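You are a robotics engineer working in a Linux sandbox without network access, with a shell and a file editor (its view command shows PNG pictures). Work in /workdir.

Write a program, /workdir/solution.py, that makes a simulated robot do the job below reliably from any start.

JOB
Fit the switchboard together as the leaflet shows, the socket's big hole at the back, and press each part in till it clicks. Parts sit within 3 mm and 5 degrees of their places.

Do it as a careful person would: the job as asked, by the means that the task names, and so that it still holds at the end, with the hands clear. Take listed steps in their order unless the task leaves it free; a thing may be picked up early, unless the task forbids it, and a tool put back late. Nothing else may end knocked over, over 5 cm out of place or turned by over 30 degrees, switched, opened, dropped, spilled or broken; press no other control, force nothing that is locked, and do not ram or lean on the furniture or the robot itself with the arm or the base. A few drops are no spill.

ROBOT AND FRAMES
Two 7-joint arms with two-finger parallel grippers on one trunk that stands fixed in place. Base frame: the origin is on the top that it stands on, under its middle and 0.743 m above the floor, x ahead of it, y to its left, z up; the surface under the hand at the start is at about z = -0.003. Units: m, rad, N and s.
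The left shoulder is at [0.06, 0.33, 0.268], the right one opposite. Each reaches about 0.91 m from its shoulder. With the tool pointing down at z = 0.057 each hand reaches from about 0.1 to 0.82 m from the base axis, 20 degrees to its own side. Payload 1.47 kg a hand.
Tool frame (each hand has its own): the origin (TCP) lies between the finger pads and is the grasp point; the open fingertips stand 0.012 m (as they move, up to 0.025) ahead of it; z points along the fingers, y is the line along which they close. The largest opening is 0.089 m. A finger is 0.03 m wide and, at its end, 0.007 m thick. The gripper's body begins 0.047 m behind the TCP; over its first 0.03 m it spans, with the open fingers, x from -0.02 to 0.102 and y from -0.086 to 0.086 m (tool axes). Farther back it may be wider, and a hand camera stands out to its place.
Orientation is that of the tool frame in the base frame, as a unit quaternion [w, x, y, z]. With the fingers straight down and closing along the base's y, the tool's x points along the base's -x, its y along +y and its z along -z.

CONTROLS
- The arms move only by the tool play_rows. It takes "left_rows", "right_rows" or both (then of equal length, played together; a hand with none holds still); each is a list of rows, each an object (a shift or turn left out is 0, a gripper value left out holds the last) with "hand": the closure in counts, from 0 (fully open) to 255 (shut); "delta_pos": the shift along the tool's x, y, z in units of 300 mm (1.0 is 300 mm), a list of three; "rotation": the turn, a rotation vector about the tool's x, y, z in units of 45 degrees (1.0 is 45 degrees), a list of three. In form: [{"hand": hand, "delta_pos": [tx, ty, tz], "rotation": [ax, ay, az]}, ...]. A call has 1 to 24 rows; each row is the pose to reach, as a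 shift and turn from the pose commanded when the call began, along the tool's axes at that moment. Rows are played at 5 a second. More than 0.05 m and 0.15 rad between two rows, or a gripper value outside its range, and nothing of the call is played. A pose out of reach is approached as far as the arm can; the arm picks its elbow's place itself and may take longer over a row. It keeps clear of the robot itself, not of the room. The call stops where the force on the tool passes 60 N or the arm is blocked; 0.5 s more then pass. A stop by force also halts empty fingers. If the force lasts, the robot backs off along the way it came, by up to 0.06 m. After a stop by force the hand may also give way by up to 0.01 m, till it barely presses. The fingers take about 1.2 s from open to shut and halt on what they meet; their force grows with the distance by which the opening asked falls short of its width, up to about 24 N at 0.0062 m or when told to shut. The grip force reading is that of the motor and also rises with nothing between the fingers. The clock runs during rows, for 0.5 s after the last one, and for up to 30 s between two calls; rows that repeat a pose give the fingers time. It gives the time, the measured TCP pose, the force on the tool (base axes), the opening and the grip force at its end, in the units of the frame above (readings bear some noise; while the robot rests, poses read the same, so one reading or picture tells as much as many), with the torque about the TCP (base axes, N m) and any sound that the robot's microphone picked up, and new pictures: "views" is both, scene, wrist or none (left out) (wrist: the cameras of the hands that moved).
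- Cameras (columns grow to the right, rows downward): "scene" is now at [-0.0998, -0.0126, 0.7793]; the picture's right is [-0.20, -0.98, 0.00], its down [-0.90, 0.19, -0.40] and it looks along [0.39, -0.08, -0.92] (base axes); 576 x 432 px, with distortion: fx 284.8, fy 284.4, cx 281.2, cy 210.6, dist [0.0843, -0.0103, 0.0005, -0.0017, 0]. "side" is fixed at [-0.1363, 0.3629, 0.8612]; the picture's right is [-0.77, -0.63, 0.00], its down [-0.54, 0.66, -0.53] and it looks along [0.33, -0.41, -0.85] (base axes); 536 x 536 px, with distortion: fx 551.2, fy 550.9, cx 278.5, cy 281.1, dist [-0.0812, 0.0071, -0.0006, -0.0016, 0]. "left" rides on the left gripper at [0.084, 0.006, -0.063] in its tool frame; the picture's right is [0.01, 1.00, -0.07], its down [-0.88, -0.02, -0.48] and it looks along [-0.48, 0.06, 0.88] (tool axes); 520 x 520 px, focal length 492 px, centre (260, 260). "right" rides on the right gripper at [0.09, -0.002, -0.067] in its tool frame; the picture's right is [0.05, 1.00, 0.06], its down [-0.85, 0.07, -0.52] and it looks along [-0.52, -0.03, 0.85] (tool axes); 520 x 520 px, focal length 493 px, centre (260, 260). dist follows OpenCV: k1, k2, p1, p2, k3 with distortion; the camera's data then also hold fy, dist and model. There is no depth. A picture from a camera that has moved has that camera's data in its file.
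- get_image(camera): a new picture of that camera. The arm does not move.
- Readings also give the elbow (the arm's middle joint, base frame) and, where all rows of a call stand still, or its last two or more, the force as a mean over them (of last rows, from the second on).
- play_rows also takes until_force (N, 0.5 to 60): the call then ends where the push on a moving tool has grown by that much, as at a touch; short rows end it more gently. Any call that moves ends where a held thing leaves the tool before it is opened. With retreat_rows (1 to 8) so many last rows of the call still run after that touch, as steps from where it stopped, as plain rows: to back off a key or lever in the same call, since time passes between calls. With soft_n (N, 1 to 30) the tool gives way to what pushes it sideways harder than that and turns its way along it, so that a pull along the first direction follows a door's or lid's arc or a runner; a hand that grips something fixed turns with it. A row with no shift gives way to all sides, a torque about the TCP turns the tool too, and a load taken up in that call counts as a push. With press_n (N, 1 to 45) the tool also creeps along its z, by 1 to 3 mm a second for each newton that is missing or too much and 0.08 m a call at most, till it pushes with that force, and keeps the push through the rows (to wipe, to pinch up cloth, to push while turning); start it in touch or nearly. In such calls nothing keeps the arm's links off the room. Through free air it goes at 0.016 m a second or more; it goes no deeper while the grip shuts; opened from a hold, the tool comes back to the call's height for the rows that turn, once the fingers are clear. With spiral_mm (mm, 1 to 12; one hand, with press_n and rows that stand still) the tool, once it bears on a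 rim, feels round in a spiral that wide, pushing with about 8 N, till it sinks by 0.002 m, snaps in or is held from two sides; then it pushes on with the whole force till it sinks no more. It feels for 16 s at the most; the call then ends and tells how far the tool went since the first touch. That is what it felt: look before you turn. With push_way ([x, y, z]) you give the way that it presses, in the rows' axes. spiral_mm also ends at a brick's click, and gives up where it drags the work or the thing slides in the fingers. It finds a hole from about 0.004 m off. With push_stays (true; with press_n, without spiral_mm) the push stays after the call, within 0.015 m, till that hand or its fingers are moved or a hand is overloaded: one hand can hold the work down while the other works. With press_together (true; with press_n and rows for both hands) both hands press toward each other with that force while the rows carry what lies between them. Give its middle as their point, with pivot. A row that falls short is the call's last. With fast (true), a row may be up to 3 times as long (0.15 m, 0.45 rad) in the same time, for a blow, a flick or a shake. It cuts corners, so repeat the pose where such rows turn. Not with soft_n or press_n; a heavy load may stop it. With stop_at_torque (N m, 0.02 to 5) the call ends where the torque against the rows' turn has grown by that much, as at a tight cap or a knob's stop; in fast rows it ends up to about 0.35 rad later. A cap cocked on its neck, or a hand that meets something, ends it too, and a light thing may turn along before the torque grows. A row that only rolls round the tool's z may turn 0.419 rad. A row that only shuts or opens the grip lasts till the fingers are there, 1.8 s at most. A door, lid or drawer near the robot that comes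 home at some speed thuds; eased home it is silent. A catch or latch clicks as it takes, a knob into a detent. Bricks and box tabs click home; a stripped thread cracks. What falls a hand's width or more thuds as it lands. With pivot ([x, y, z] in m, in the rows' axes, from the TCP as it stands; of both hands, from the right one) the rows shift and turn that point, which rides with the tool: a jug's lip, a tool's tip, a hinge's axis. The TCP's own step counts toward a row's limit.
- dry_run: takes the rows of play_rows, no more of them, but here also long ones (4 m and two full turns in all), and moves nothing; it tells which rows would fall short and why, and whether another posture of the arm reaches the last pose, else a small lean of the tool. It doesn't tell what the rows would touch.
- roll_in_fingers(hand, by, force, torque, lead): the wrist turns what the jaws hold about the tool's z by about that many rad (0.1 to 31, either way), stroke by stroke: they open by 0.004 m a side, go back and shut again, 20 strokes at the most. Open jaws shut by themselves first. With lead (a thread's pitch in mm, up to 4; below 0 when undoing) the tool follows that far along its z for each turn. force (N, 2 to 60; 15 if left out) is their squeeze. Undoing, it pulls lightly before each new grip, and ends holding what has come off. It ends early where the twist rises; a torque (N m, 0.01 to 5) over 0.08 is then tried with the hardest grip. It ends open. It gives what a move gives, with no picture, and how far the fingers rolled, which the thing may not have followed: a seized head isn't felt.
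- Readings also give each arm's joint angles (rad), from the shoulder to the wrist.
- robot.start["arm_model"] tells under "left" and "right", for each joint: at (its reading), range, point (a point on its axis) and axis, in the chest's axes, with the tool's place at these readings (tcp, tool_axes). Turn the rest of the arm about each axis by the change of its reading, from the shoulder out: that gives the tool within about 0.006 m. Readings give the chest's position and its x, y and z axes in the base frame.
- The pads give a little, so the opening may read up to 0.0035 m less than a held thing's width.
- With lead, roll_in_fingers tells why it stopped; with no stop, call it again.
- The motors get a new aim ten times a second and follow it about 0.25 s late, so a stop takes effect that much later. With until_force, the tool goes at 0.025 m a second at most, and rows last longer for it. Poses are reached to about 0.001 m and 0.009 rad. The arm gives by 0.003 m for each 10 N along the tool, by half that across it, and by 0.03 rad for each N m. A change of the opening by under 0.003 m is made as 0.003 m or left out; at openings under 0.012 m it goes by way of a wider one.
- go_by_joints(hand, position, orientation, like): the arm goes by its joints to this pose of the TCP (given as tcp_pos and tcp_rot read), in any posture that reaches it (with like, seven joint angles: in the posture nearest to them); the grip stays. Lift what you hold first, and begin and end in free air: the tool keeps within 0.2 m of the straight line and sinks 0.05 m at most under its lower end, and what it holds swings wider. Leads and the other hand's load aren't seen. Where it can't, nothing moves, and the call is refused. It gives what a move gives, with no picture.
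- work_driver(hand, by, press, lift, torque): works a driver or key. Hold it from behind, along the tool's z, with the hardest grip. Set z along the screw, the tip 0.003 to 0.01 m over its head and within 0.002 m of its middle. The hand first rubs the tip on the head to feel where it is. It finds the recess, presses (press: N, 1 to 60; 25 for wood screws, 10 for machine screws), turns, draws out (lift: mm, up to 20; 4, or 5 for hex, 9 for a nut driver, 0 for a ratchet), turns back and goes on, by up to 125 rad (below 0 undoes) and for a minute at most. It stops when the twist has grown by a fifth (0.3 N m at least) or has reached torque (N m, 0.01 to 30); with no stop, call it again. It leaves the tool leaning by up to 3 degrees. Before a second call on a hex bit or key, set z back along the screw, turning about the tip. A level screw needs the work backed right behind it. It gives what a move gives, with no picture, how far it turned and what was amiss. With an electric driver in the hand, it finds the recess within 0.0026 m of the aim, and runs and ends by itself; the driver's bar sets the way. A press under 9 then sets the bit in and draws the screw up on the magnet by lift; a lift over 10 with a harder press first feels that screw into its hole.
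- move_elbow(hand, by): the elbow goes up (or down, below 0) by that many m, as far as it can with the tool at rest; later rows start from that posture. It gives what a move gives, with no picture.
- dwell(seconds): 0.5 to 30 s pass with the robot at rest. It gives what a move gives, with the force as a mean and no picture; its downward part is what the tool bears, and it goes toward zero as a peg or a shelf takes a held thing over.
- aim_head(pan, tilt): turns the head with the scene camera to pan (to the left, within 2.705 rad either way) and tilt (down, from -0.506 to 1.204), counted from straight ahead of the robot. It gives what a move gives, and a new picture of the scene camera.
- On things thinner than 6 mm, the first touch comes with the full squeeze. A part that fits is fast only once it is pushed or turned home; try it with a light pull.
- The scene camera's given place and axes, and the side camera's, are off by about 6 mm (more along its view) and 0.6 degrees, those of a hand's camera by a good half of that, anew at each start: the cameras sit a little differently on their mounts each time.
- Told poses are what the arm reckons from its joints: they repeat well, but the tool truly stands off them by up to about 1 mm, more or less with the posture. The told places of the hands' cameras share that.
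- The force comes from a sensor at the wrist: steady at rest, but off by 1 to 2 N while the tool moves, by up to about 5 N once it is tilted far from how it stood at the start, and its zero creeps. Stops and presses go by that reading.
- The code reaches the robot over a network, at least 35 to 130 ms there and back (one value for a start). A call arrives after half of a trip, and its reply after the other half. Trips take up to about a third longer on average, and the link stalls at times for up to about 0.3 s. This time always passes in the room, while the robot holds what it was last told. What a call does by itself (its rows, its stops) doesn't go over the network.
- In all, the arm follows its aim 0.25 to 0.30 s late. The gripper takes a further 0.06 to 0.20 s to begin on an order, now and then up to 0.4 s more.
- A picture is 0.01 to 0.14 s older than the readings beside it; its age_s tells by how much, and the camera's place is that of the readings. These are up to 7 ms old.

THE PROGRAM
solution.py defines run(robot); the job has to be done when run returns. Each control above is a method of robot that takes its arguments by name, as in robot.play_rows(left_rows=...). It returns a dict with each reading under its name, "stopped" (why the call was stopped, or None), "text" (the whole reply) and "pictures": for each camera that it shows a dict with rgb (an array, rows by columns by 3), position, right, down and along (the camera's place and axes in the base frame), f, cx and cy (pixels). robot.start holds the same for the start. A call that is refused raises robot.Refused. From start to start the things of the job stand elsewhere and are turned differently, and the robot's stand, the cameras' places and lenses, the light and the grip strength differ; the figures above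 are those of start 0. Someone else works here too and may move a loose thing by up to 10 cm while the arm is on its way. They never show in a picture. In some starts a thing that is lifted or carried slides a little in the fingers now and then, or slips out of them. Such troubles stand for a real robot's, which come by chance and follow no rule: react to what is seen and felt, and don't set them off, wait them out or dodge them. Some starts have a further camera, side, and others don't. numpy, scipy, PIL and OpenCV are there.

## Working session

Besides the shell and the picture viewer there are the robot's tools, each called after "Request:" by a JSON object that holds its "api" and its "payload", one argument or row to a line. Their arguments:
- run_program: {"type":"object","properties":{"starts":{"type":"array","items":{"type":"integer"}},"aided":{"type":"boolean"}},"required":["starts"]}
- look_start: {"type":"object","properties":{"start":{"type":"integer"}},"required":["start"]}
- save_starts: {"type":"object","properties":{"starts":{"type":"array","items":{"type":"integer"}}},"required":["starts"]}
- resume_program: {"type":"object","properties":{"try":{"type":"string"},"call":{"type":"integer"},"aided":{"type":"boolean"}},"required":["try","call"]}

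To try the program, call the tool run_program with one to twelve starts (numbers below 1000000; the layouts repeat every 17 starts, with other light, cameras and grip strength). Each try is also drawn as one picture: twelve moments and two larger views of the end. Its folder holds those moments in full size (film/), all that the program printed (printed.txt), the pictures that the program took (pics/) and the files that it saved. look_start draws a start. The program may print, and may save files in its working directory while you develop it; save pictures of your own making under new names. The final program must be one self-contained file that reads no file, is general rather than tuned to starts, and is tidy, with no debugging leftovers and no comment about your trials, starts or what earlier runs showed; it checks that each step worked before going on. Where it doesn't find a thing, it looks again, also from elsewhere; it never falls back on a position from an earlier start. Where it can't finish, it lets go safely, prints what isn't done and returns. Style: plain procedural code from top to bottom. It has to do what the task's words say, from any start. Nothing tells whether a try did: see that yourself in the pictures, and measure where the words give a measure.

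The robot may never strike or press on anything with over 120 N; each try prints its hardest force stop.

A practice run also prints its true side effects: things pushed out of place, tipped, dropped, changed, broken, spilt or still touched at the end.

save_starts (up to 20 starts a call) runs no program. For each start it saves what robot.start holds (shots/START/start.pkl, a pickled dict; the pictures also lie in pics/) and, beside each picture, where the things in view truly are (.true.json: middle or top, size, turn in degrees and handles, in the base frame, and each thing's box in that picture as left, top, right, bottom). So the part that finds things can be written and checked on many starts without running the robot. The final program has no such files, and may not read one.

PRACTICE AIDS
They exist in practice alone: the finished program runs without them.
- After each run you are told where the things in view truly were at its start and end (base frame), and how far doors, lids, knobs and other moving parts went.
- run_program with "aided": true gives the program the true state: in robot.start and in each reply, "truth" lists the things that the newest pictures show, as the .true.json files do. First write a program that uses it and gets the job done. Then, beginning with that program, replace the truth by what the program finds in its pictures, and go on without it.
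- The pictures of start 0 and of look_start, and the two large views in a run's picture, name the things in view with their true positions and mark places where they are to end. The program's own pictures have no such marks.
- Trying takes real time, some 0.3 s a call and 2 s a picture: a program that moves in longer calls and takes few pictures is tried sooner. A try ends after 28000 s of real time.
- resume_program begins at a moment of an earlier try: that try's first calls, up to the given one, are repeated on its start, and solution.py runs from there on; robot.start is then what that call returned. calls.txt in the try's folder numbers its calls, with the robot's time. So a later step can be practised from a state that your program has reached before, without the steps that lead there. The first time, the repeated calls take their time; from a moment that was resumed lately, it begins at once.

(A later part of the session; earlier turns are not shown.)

View /workdir/v/a.png

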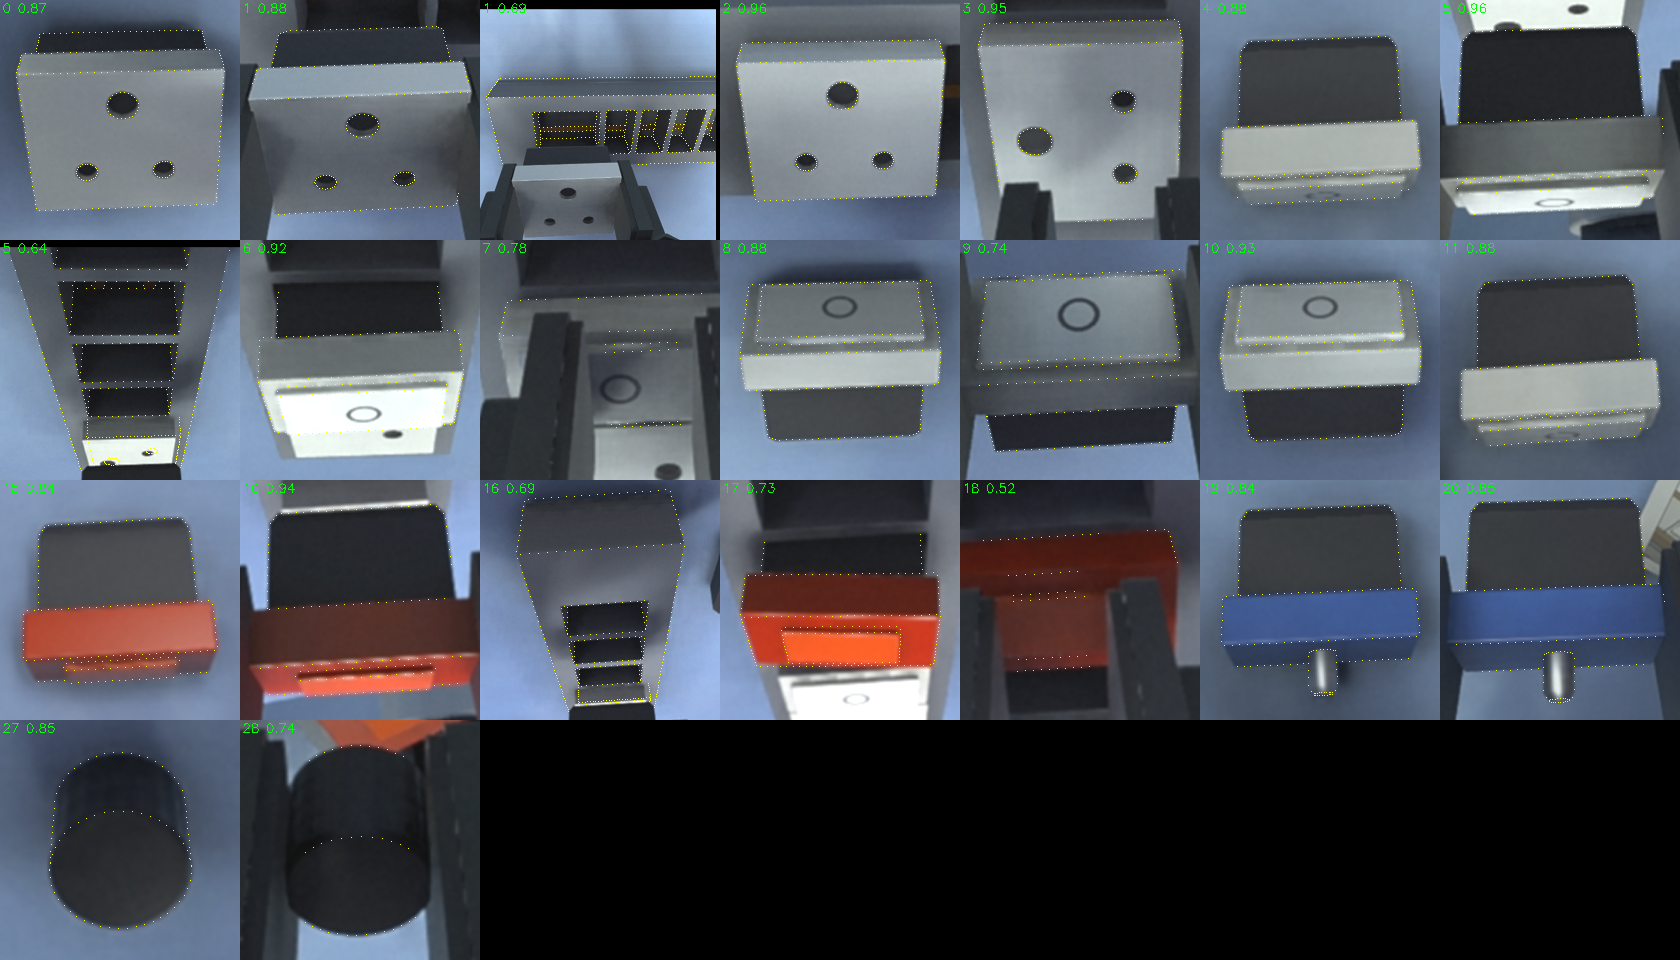

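```bash
cd /workdir && ls && wc -l src/*.py && cat src/a_head.py src/b_kin.py src/c_shapes.py
```

```text
__pycache__
build.sh
carve.pkl
det0.pkl
det1.pkl
dev.py
exp1.py
exp2.py
exp3.py
exp_common.py
exp_truth.py
he0.pkl
pics
runs
sheet.py
shots
solution.py
src
start0
t1.py
t10.py
t11.py
t12.py
t2.py
t3.py
t4.py
t5.py
t6.py
t7.py
t8.py
t9.py
truth.py
v
   72 src/a_head.py
   61 src/b_kin.py
  108 src/c_shapes.py
  171 src/d_body.py
  160 src/e_motion.py
  105 src/f_views.py
  158 src/g_fit.py
  159 src/h_find.py
   78 src/i_room.py
  111 src/k_plan.py
 1183 total
"""Fit the switchboard together: socket, two switches, pilot light, dimmer, cover plate, knob."""
import functools
import itertools

import cv2
import numpy as np
from scipy import ndimage
from scipy.sparse import csr_matrix
from scipy.sparse.csgraph import dijkstra
from scipy.spatial.distance import cdist
from scipy.spatial.transform import Rotation

HANDS = ("left", "right")
OTHER = {"left": "right", "right": "left"}
X, Y, Z = np.eye(3)
MM = 0.001


# ---------------------------------------------------------------- frames

def unit(v):
    return v / np.maximum(np.linalg.norm(v, axis=-1, keepdims=True), 1e-12)


def frame(position=(0, 0, 0), turn=(0, 0, 0)):
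    """The 4 x 4 pose with this position and rotation vector."""
    pose = np.eye(4)
    pose[:3, :3] = cv2.Rodrigues(np.array(turn, float))[0]
    pose[:3, 3] = position
    return pose


def inverse(pose):
    out = np.eye(4)
    out[:3, :3] = pose[:3, :3].T
    out[:3, 3] = -pose[:3, :3].T @ pose[:3, 3]
    return out


def carry(pose, points):
    """Points given in a pose's own frame, in the frame that the pose is given in."""
    return np.asarray(points) @ pose[:3, :3].T + pose[:3, 3]


def shifted(pose, shift):
    return frame(shift) @ pose


def turn_of(pose):
    return Rotation.from_matrix(pose[:3, :3]).as_rotvec()


def heading(v):
    return np.arctan2(v[1], v[0])


def apart(a, b):
    """The distance and the angle between two poses."""
    step = inverse(a) @ b
    return np.linalg.norm(step[:3, 3]), np.linalg.norm(turn_of(step))


def between(a, b, share):
    step = inverse(a) @ b
    return a @ frame(share * step[:3, 3], share * turn_of(step))


def tool_down(position, yaw, lean=0.0):
    """Fingers down, the camera's side toward yaw; a positive lean raises the camera's side."""
    return frame(position, yaw * Z) @ frame(turn=np.pi * X) @ frame(turn=lean * Y)


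# ---------------------------------------------------------------- the arms' kinematics
# All is reckoned for the right arm; the left one is its mirror image at the same joint readings.

SHOULDER = np.array([0.06, -0.33, 0.2678])
JOINT_LOW = np.array([-3.054, -2.024, -3.054, -0.052, -3.054, -1.658, -3.054])
JOINT_HIGH = np.array([3.054, 2.059, 3.054, 3.159, 3.054, 3.106, 3.054])
LINKS = np.array([SHOULDER, [0, 0, 0], [0, 0, 0.293], [0.0525, 0, 0],
                  [-0.0775, 0, 0.3425], [0, 0, 0], [-0.076, 0, 0.097]])
TOOL = frame(0.1498 * Z, np.pi * Z)
MIRROR = {"right": np.eye(4), "left": np.diag([1.0, -1, 1, 1])}


def joint_turns(joint, angles):
    """Joints 0, 2, 4 and 6 turn about z, the others about y."""
    a, b = (2, 0) if joint % 2 else (0, 1)
    out = np.tile(np.eye(4), (len(angles), 1, 1))
    out[:, a, a] = out[:, b, b] = np.cos(angles)
    out[:, b, a] = np.sin(angles)
    out[:, a, b] = -out[:, b, a]
    return out


def link_frames(postures):
    """The frames of the right arm's seven links; the last one is the tool frame."""
    frames, pose = [], np.eye(4)
    for joint, angles in enumerate(np.atleast_2d(postures).T):
        pose = pose @ frame(LINKS[joint]) @ joint_turns(joint, angles)
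        frames.append(pose)
    frames[-1] = pose @ TOOL
    return frames


def tool_poses(hand, postures):
    return MIRROR[hand] @ link_frames(postures)[-1] @ MIRROR[hand]


def postures_for(hand, pose, spare=0.08):
    """The postures that reach a tool pose, sampled along the last joint."""
    q7 = np.tile(np.arange(-3.0, 3.01, 0.03), 2)
    flipped = np.arange(len(q7)) >= len(q7) // 2
    link = MIRROR[hand] @ pose @ MIRROR[hand] @ inverse(TOOL) @ joint_turns(6, -q7) @ frame(-LINKS[6])
    home = np.einsum("nji,nj->ni", link[:, :3, :3], SHOULDER - link[:, :3, 3])
    upper, fore = LINKS[2] + LINKS[3], LINKS[4]
    with np.errstate(invalid="ignore", divide="ignore"):
        bend = ((home ** 2).sum(1) - upper @ upper - fore @ fore) / (2 * np.sqrt(upper @ upper * (fore @ fore)))
        q4 = np.arccos(bend) + np.arctan2(upper[0], upper[2]) - np.arctan2(fore[0], fore[2])
        across, _, along = (-upper @ joint_turns(3, q4)[:, :3, :3] - fore).T
        q5 = np.arcsin(-home[:, 1] / across)
    q5 = np.where(flipped, np.pi - q5, q5)
    q6 = np.arctan2(across * np.cos(q5), along) - np.arctan2(home[:, 0], home[:, 2])
    link, q4, q5, q6, q7 = (a[np.isfinite(q6)] for a in (link, q4, q5, q6, q7))
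    for joint, angles in ((5, q6), (4, q5), (3, q4)):
        link = link @ joint_turns(joint, -angles) @ frame(-LINKS[joint])
    q1 = np.arctan2(link[:, 1, 2], link[:, 0, 2])
    q2 = np.arccos(np.clip(link[:, 2, 2], -1, 1))
    q3 = np.arctan2(link[:, 2, 1], -link[:, 2, 0])
    found = np.vstack([np.c_[q1, q2, q3, q4, q5, q6, q7], np.c_[q1 + np.pi, -q2, q3 + np.pi, q4, q5, q6, q7]])
    found = (found + np.pi) % (2 * np.pi) - np.pi
    return found[((found > JOINT_LOW + spare) & (found < JOINT_HIGH - spare)).all(1)]


# ---------------------------------------------------------------- shapes
# A shape is made of convex solids; a solid of the stuff "hole" is cut out of the others.

def loft(rings, stuff, smooth=False):
    """A convex solid through rings of corners that are stacked along z."""
    rings = np.array(rings, float) * MM
    levels, count = rings.shape[:2]
    faces = [np.array([rings[i, k], rings[i, (k + 1) % count], rings[i + 1, (k + 1) % count], rings[i + 1, k]])
             for i in range(levels - 1) for k in range(count)] + [rings[0, ::-1], rings[-1]]
    normals = unit(np.array([np.cross(f[1] - f[0], f[2] - f[1]) for f in faces]))
    edges = []
    for i, k in itertools.product(range(levels), range(count)):
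        below = (i - 1) * count + k if i else -2
        above = i * count + k if i < levels - 1 else -1
        edges.append((rings[i, k], rings[i, (k + 1) % count], normals[below], normals[above], 0 < i < levels - 1))
        if i < levels - 1:
            edges.append((rings[i, k], rings[i + 1, k], normals[above], normals[i * count + (k - 1) % count], smooth))
    return {"stuff": stuff, "corners": rings.reshape(-1, 3), "faces": faces, "edges": edges, "normals": normals,
            "offsets": np.array([n @ f[0] for n, f in zip(normals, faces)])}


def oblong(length, width, z, x=0.0, y=0.0):
    return [[x + i * length / 2, y + j * width / 2, z] for i, j in ((-1, -1), (1, -1), (1, 1), (-1, 1))]


def block(length, width, low, high, stuff, x=0.0, y=0.0):
    return loft([oblong(length, width, z, x, y) for z in (low, high)], stuff)


def drum(levels, stuff, x=0.0, y=0.0):
    angles = np.linspace(0, 2 * np.pi, 24, endpoint=False)
    return loft([[[x + r * np.cos(a), y + r * np.sin(a), z] for a in angles] for r, z in levels], stuff, True)


def shape_of(solids, step=1.5 * MM):
    """Solids with points along their edges."""
    rows = []
    for solid in solids:
        for a, b, first, second, faint in solid["edges"]:
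            count = max(1, round(np.linalg.norm(b - a) / step))
            rows += [(a + (b - a) * (k + 0.5) / count, unit(b - a), first, second, faint) for k in range(count)]
    shape = dict(zip(("points", "tangents", "first", "second", "faint"), map(np.array, zip(*rows))))
    shape["solids"] = solids
    shape["corners"] = np.vstack([s["corners"] for s in solids if s["stuff"] != "hole"])
    return shape


def passage(solid, starts, ends):
    """Where each line enters and leaves a solid, as shares of the way from its start to its end."""
    room = solid["offsets"] - starts @ solid["normals"].T
    rate = (ends - starts) @ solid["normals"].T
    rate = np.where(np.abs(rate) < 1e-12, 1e-12, rate)
    share = room / rate
    return np.where(rate < 0, share, 0).max(1).clip(0, None), np.where(rate > 0, share, 1).min(1).clip(None, 1)


def hidden(solids, points, eye):
    """Which points the solids hide from the eye."""
    share = np.zeros(len(points))
    for solid in solids:
        enter, leave = passage(solid, points, eye)
        share += (leave - enter).clip(0, None) * (-1 if solid["stuff"] == "hole" else 1)
    return share * np.linalg.norm(eye - points, axis=1) > 0.2 * MM


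# The parts in mm at their nominal size, each standing on its origin. The board's x runs from the
# wide bay to the dimmer's, so its y points away from the label FRONT, to where the big hole belongs.

PITCH, BOARD_TOP, BAY_FLOOR, CAP_FOOT, CAP_TOP = 23.5, 32.0, 9.7, 20.0, 30.0
BAYS = PITCH * np.array([-2, -0.5, 0.5, 1.5, 2.5])
SOCKET_HOLES = [(3.6, 0.0, 11.0), (2.6, -9.5, -8.0), (2.6, 9.5, -8.0)]


def module(width, stuff, fittings):
    body = width - 4.3
    rings = [oblong(body - 3, 31.1, 0), oblong(body, 34.1, 3.1), oblong(body, 34.1, CAP_FOOT)]
    return shape_of([block(width, 40, CAP_FOOT, CAP_TOP, stuff), loft(rings, "dark")] + fittings)


SHAPES = {
    "board": shape_of([block(190, 56, 0, BOARD_TOP, "grey")]
                      + [block(width, 35.1, BAY_FLOOR, BOARD_TOP, "hole", x)
                         for x, width in zip(BAYS, [43.2] + [19.7] * 4)]
                      + [block(140, 4.2, BAY_FLOOR - 1, BAY_FLOOR + 0.05, "copper", y=y) for y in (-9, 9)], 3 * MM),
    "socket": module(46.4, "white", [drum([(r, CAP_TOP - 1), (r, CAP_TOP + 0.05)], "dark", x, y)
                                     for r, x, y in SOCKET_HOLES]),
    "switch": module(22.7, "white", [block(17.1, 33.4, CAP_TOP, 32, "white")]),
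    "pilot light": module(22.7, "red", [block(13.9, 24.3, CAP_TOP, 31.5, "red")]),
    "dimmer": module(22.7, "blue", [drum([(3, CAP_TOP), (3, 37.3), (2, 38.5)], "steel")]),
    "cover": shape_of([block(190, 56, 0, 9, "brown"), block(142.6, 41.9, 0, 9, "hole")], 3 * MM),
    "knob": shape_of([drum([(9, 0), (9, 15)], "dark")]),
    "leaflet": shape_of([loft([oblong(420, 192.6, 0), oblong(420, 1, 265.4, y=45)], "paper")], 8 * MM),
}

CAPS = {"socket": "white", "switch": "white", "pilot light": "red", "dimmer": "blue"}

# The tilts at which each part can rest on the table, the commonest first.
NARROW_RESTS = [0 * Z, -1.444 * Y, 1.398 * X, np.pi * X]
RESTS = {"board": [0 * Z], "cover": [0 * Z], "knob": [0 * Z, -np.pi / 2 * Y],
         "socket": NARROW_RESTS + [1.444 * Y, -1.398 * X],
         "switch": NARROW_RESTS, "pilot light": NARROW_RESTS, "dimmer": NARROW_RESTS[:3]}

# The leaflet's steps: each part with its seat in the board's frame.
STEPS = [(kind, np.array([x, 0, BOARD_TOP - CAP_FOOT]))
         for kind, x in zip(("socket", "switch", "switch", "pilot light", "dimmer"), BAYS)]
STEPS += [("cover", BOARD_TOP * Z), ("knob", np.array([BAYS[-1], 0, 42.5]))]
```

```bash
cd /workdir && cat src/d_body.py src/e_motion.py
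```

```text
# ---------------------------------------------------------------- what is known of the world

world = {}


def begin(robot):
    start = robot.start
    world.clear()
    world.update(robot=robot, now=dict(start), table=-0.004, scale=1.0, parts=[], walls=[], leaflet=None,
                 room=None, views=[], random=np.random.default_rng(0), aim={}, mount={}, trued={},
                 held=dict.fromkeys(HANDS), fix={camera: np.eye(4) for camera in HANDS + ("scene",)})
    world["size doubt"] = 0.05
    for hand in HANDS:
        world["aim"][hand] = tool_pose(hand)
        world["mount"][hand] = inverse(tool_pose(hand)) @ told_pose(start["pictures"][hand])


def tool_pose(hand):
    now = world["now"]
    return frame(now[hand + "_tcp_pos"], Rotation.from_quat(np.roll(now[hand + "_tcp_rot"], -1)).as_rotvec())


def told_pose(picture):
    axes = np.c_[picture["right"], picture["down"], picture["along"]]
    return frame(picture["position"], Rotation.from_matrix(axes).as_rotvec())


def posture_now(hand):
    return np.array(world["now"][hand + "_joint angles"])


def gap_now(hand):
    return world["now"][hand + "_finger_gap"]


# ---------------------------------------------------------------- the robot's bulk
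# Balls (x, y, z, radius), written in mm in the links' frames.

def beads(*stops, step=40.0):
    """Balls strung along a path."""
    stops = np.array(stops, float)
    runs = [np.linspace(a, b, int(np.linalg.norm(b[:3] - a[:3]) / step) + 1, endpoint=False)
            for a, b in zip(stops, stops[1:])]
    return np.vstack(runs + [stops[-1:]]) * MM


FULL_GAP = 0.0888
FINGER_HALF_WIDTH = 0.015
LINK_BALLS = [
    beads((0, 0, -230, 50), (0, 0, -10, 52), (0, 30, 0, 52)),
    beads((0, 74, -10, 52), (0, 74, 120, 52), (0, 0, 110, 50), (0, 0, 190, 46)),
    beads((0, 0, -70, 45), (52, 18, 0, 50)),
    beads((0, -50, 0, 48), (-77, -48, 40, 48), (-77, -40, 90, 46), (-77, 0, 75, 48), (-77, 0, 170, 46)),
    beads((0, 0, -150, 44), (0, -48, -95, 40), (0, -48, -5, 42)),
    beads((0, 14, 0, 46), (-76, 8, 0, 48), (-76, 0, 40, 42), (-76, 0, 78, 42)),
]
GRIPPER_BALLS = np.vstack([beads((0, side * 16, -130, 36), (0, side * 24, -70, 30), step=25) for side in (-1, 1)]
                          + [beads((-37, 0, -100, 27)), beads((45, 0, -115, 12), (70, 0, -97, 12), step=20)])
MAST_BALLS = np.vstack([beads((0, 0, 15, 54), (0, 0, 60, 40)), beads((-7, 0, 115, 21), (-165, 0, 720, 21), step=25),
                        beads((-150, 0, 800, 100))])
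STAND_BOXES = [(frame([-0.018, 0, 0.1]), np.array([0.094, 0.028, 0.012]))] + [
    (frame([0.05, side * 0.33, 0]), np.array([0.085, 0.07, 0.008])) for side in (-1, 1)]
PARKED = np.array([1.8, -0.3, 0.0, 0.9, 0.0, -0.6, 0.0])
ROOM_CORNER, ROOM_CELL, ROOM_CELLS = np.array([-0.5, -1.15, 0.0]), 0.01, (145, 230, 45)
TALLEST = 0.29


def tip_reach(gap):
    """How far the fingertips stand ahead of the TCP."""
    return np.interp(gap, [0, 0.02, 0.04, 0.06, 0.075, FULL_GAP], [0.0243, 0.0252, 0.024, 0.021, 0.0172, 0.012])


def hand_balls(hand, gap):
    """The gripper with its camera and knuckles, and apart from them its fingers."""
    half, tip = gap / 2 / MM, tip_reach(gap) / MM
    knuckle = (np.interp(half, [0, 20, 44], [41, 61, 78]), np.interp(half, [0, 20, 44], [-38, -47, -66]))
    bulk = [GRIPPER_BALLS, np.r_[carry(world["mount"][hand], -0.013 * Z), 0.02]]
    fingers = []
    for side in (-1, 1):
        bulk.append(beads((0, side * 45, -80, 10), (0, side * knuckle[0], knuckle[1], 11),
                          (0, side * (half + 11), tip - 46, 13), step=14))
        for x in (-1, 0, 1):
            fingers += [beads((11.5 * x, side * (half + 3.5), tip - 3.5, 4), (9 * x, side * (half + 7), tip - 14, 7),
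                              (9 * x, side * (half + 8), tip - 40, 8), step=12)]
    return np.vstack(bulk), np.vstack(fingers)


def placed(poses, balls):
    """Balls carried along by each of the poses."""
    centres = balls[:, :3] @ poses[:, :3, :3].transpose(0, 2, 1) + poses[:, None, :3, 3]
    return np.concatenate([centres, np.broadcast_to(balls[:, 3:], centres.shape[:2] + (1,))], 2)


def arm_balls(hand, postures):
    return [placed(MIRROR[hand] @ poses, balls) for poses, balls in zip(link_frames(postures), LINK_BALLS)]


def ball_gaps(balls, others):
    a, b = balls[..., :3], others[..., :3]
    squares = (a ** 2).sum(-1)[..., None] + (b ** 2).sum(-1)[..., None, :] - 2 * a @ np.swapaxes(b, -1, -2)
    return (np.sqrt(np.abs(squares)) - balls[..., 3:] - others[..., None, :, 3]).min((1, 2))


def box_gaps(balls, boxes):
    gaps = np.ones(len(balls))
    for pose, half in boxes:
        outside = np.abs((balls[..., :3] - pose[:3, 3]) @ pose[:3, :3]) - half
        gaps = np.minimum(gaps, (np.linalg.norm(outside.clip(0, None), axis=2) - balls[..., 3]).min(1))
    return gaps


def room_gaps(balls):
    """The distance to the walls, the leaflet and whatever else stands about."""
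    centres, leaflet = balls[..., :3], world["leaflet"]
    gaps = centres[..., 2] - TALLEST
    if world["room"] is not None:
        cells = np.moveaxis((centres - ROOM_CORNER) / ROOM_CELL, -1, 0)
        gaps = np.maximum(gaps, ndimage.map_coordinates(world["room"], cells, order=1, mode="nearest"))
    for normal, offset in world["walls"]:
        gaps = np.minimum(gaps, offset - centres[..., :2] @ normal)
    if leaflet:
        tent = SHAPES["leaflet"]["solids"][0]
        beyond = carry(inverse(leaflet["pose"]), centres) @ tent["normals"].T - tent["offsets"] * leaflet["scale"]
        gaps = np.minimum(gaps, beyond.max(2) - 0.003)
    return (gaps - balls[..., 3]).min(1)


def size_of(part):
    return part.get("scale", world["scale"])


def part_box(part):
    corners = SHAPES[part["kind"]]["corners"] * size_of(part)
    return part["pose"] @ frame((corners.min(0) + corners.max(0)) / 2), np.ptp(corners, axis=0) / 2


def others_than(parts):
    """The other parts whose places are known and that no hand holds."""
    skipped = [id(part) for part in parts] + [id(held["part"]) for held in world["held"].values() if held]
    return [part for part in world["parts"] if part["pose"] is not None and id(part) not in skipped]


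def part_boxes(apart_from=()):
    return [part_box(part) for part in others_than(apart_from)]


def hand_clearance(hand, poses, gap, touching=()):
    """The room to spare round the hand at these tool poses; the fingers may touch the parts named."""
    bulk, fingers = (placed(poses, balls) for balls in hand_balls(hand, gap))
    whole = np.concatenate([bulk, fingers], 1)
    return np.min([(bulk[..., 2] - bulk[..., 3]).min(1) - world["table"] - 0.006,
                   box_gaps(bulk, part_boxes(touching)) - 0.004,
                   3 * box_gaps(fingers, part_boxes(touching)),
                   box_gaps(whole, STAND_BOXES) - 0.005, ball_gaps(whole, MAST_BALLS) - 0.005,
                   room_gaps(bulk) - 0.005, 2 * room_gaps(fingers)], axis=0)


def arm_clearance(hand, postures, gap, other_posture):
    """The room to spare round the arm in these postures, and between the hand and the arms."""
    links = arm_balls(hand, postures)
    bulk = placed(tool_poses(hand, postures), hand_balls(hand, gap)[0])
    moving, outer = np.concatenate(links[1:], 1), np.concatenate(links[4:] + [bulk], 1)
    other = np.concatenate(arm_balls(OTHER[hand], other_posture), 1)[0]
    return np.min([(moving[..., 2] - moving[..., 3]).min(1) - world["table"] - 0.05,
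                   room_gaps(np.concatenate(links[2:], 1)) - 0.015, box_gaps(moving, STAND_BOXES[:1]) - 0.01,
                   ball_gaps(moving, MAST_BALLS) - 0.01,
                   ball_gaps(np.concatenate([moving, bulk], 1), other) - 0.015,
                   ball_gaps(outer, np.concatenate(links[:2], 1)) - 0.015,
                   ball_gaps(bulk, np.concatenate(links[2:5], 1)) - 0.01], axis=0)


# ---------------------------------------------------------------- moving

def call(control, **arguments):
    reply = getattr(world["robot"], control)(**arguments)
    world["now"].update(reply)
    return reply


def tightness(clearance):
    return np.where(clearance < 0, np.inf, (1 - clearance / 0.025).clip(0, None) ** 2)


def strain(postures):
    """Least for an elbow that stands high, with all joints well inside their ranges."""
    spare = np.minimum(postures - JOINT_LOW, JOINT_HIGH - postures)
    upper = link_frames(postures)[2]
    return (3 * upper[:, 2, 1] ** 2 + (postures ** 2) @ [0.02, 0.15, 0.15, 0, 0.12, 0, 0.01]
            + ((1 - spare / 0.3).clip(0, None) ** 2).sum(1))


def reach(hand, poses, gap, touching=()):
    """The cost of passing through these nearby poses, and the best posture for the first; inf if there is none."""
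    cost = tightness(hand_clearance(hand, np.array(poses), gap, touching).min())
    if cost == np.inf:
        return np.inf, None
    first = postures_for(hand, poses[0])
    first = first[np.argsort(strain(first))[:30:2]]
    costs, postures = np.full(len(first), cost), first
    for pose in poses:
        options = postures_for(hand, pose)
        if not len(options):
            return np.inf, None
        steps = np.abs(postures[:, None] - options).max(2)
        postures = options[steps.argmin(1)]
        costs += np.where(steps.min(1) < 0.6, 0, np.inf)
        costs += (strain(postures) + tightness(arm_clearance(hand, postures, gap, PARKED))) / len(poses)
    return costs.min(), first[costs.argmin()]


def travel_clearance(hand, postures):
    poses, gap, held = tool_poses(hand, postures), gap_now(hand), world["held"][hand]
    lowest = hand_balls(hand, gap)[1]
    if held:
        points = carry(held["in_hand"], SHAPES[held["part"]["kind"]]["points"][::8] * world["scale"])
        lowest = np.vstack([lowest, np.c_[points, np.full(len(points), 2 * MM)]])
    lowest = placed(poses, lowest)
    return np.min([hand_clearance(hand, poses, gap), arm_clearance(hand, postures, gap, posture_now(OTHER[hand])),
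                   lowest[..., 2].min(1) - world["table"] - 0.035, room_gaps(lowest), ball_gaps(lowest, MAST_BALLS),
                   box_gaps(lowest, part_boxes() + STAND_BOXES)], axis=0)


def leg_is_clear(hand, start, end):
    """Whether the straight way in joint space is free; near its ends it may be as tight as they are."""
    length = np.abs(end - start).max()
    along = np.linspace(0, 1, int(length / 0.04) + 2)
    clearance = travel_clearance(hand, start + along[:, None] * (end - start))
    needed = np.minimum(clearance[0] + 0.02 * length * along, clearance[-1] + 0.02 * length * (1 - along))
    return (clearance >= np.minimum(needed - 0.003, 0.012)).all()


def waypoints(hand, ends, scatter):
    """Free postures that a way between two postures might pass through."""
    stops = []
    for end in ends:
        for rise in (0.06, 0.13, 0.2, 0.3):
            options = postures_for(hand, shifted(tool_poses(hand, end)[0], rise * Z))
            stops += sorted(options, key=lambda option: np.abs(option - end).sum())[:1]
    for share in (0, 0.5, 1):
        middle = ends[0] + share * (ends[1] - ends[0])
        bearing = heading(link_frames(middle)[4][0, :3, 3] - SHOULDER)
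        for lean, bend in ((-0.2, 2.55), (-0.35, 2.45), (-0.45, 2.1), (-0.4, 1.7)):
            stops.append([bearing, lean, 0, bend, 0, np.pi - lean - bend, middle[6]])
    stops = np.array(stops)
    extra = stops[world["random"].integers(len(stops), size=scatter)] + world["random"].normal(0, 0.3, (scatter, 7))
    stops = np.vstack([stops, extra]).clip(JOINT_LOW + 0.1, JOINT_HIGH - 0.1)
    return stops[travel_clearance(hand, stops) > 0.008]


def find_way(hand, goal, scatter):
    """The shortest chain of free legs from the present posture to the goal, or None."""
    ends = np.array([posture_now(hand), goal])
    nodes = np.vstack([ends, waypoints(hand, ends, scatter)])
    places = tool_poses(hand, nodes)[:, :3, 3]
    lengths = (0.2 + np.abs(nodes[:, None] - nodes).max(2) + 4 * np.linalg.norm(places[:, None] - places, axis=2))
    checked = set()
    for _ in range(150):
        before = dijkstra(lengths, indices=1, return_predecessors=True)[1]
        if before[0] < 0:
            return None
        chain = [0]
        while chain[-1] != 1:
            chain.append(before[chain[-1]])
        for a, b in zip(chain, chain[1:]):
            if (a, b) not in checked and not leg_is_clear(hand, nodes[a], nodes[b]):
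                lengths[a, b] = lengths[b, a] = 0
                break
            checked.add((a, b))
        else:
            return nodes[chain]
    return None


def go_leg(hand, start, end):
    """Go straight in joint space, in halves where the tool would swing wide or the move is refused."""
    poses = tool_poses(hand, np.linspace(start, end, 15))
    path, middle = poses[:, :3, 3], (start + end) / 2
    strays = np.linalg.norm(path - np.linspace(path[0], path[-1], 15), axis=1).max() > 0.15
    if not strays and path[:, 2].min() > path[[0, -1], 2].min() - 0.03:
        try:
            reply = call("go_by_joints", hand=hand, position=path[-1].tolist(), like=end.tolist(),
                         orientation=np.roll(Rotation.from_matrix(poses[-1, :3, :3]).as_quat(), 1).tolist())
            world["aim"][hand] = poses[-1]
            return not reply["stopped"] and np.abs(posture_now(hand) - end).max() < 0.35
        except world["robot"].Refused:
            if np.abs(end - start).max() < 0.4:
                return False
    return go_leg(hand, start, middle) and go_leg(hand, middle, end)


def travel(hand, goal):
    """Bring the arm into a posture by a free way; tells whether the tool got there."""
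    for scatter in (0, 25, 60):
        way = find_way(hand, goal, scatter)
        if way is not None:
            all(go_leg(hand, a, b) for a, b in zip(way, way[1:]))
            distance, angle = apart(tool_pose(hand), tool_poses(hand, goal)[0])
            if distance < 0.005 and angle < 0.03:
                return True
    return False


def park(hand):
    """Stand the arm upright over its foot, out of the other one's way."""
    return np.abs(posture_now(hand) - PARKED).max() < 0.5 or travel(hand, PARKED)


def work_at(hand, posture):
    return park(OTHER[hand]) and travel(hand, posture)


def slide(hand, pose, step=0.02, still=0, **options):
    """Move the tool along a straight line."""
    distance, angle = apart(world["aim"][hand], tool_pose(hand))
    start = world["aim"][hand] if distance < 0.002 and angle < 0.02 else tool_pose(hand)
    distance, angle = apart(start, pose)
    count = min(int(max(distance / step, angle / 0.1)) + 1, 24 - still)
    change = inverse(start) @ pose
    rows = [{"delta_pos": (share * change[:3, 3] / 0.3).tolist(),
             "rotation": (share * turn_of(change) / (np.pi / 4)).tolist()}
            for share in np.minimum(np.arange(1, count + still + 1) / count, 1)]
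    reply = call("play_rows", **{hand + "_rows": rows}, **options)
    world["aim"][hand] = tool_pose(hand) if reply["stopped"] else pose
    return reply


def set_gap(hand, gap):
    closure = int(np.clip(round(255 * (1 - gap / FULL_GAP)), 0, 255))
    return call("play_rows", **{hand + "_rows": [{"hand": closure}] * 2})
```

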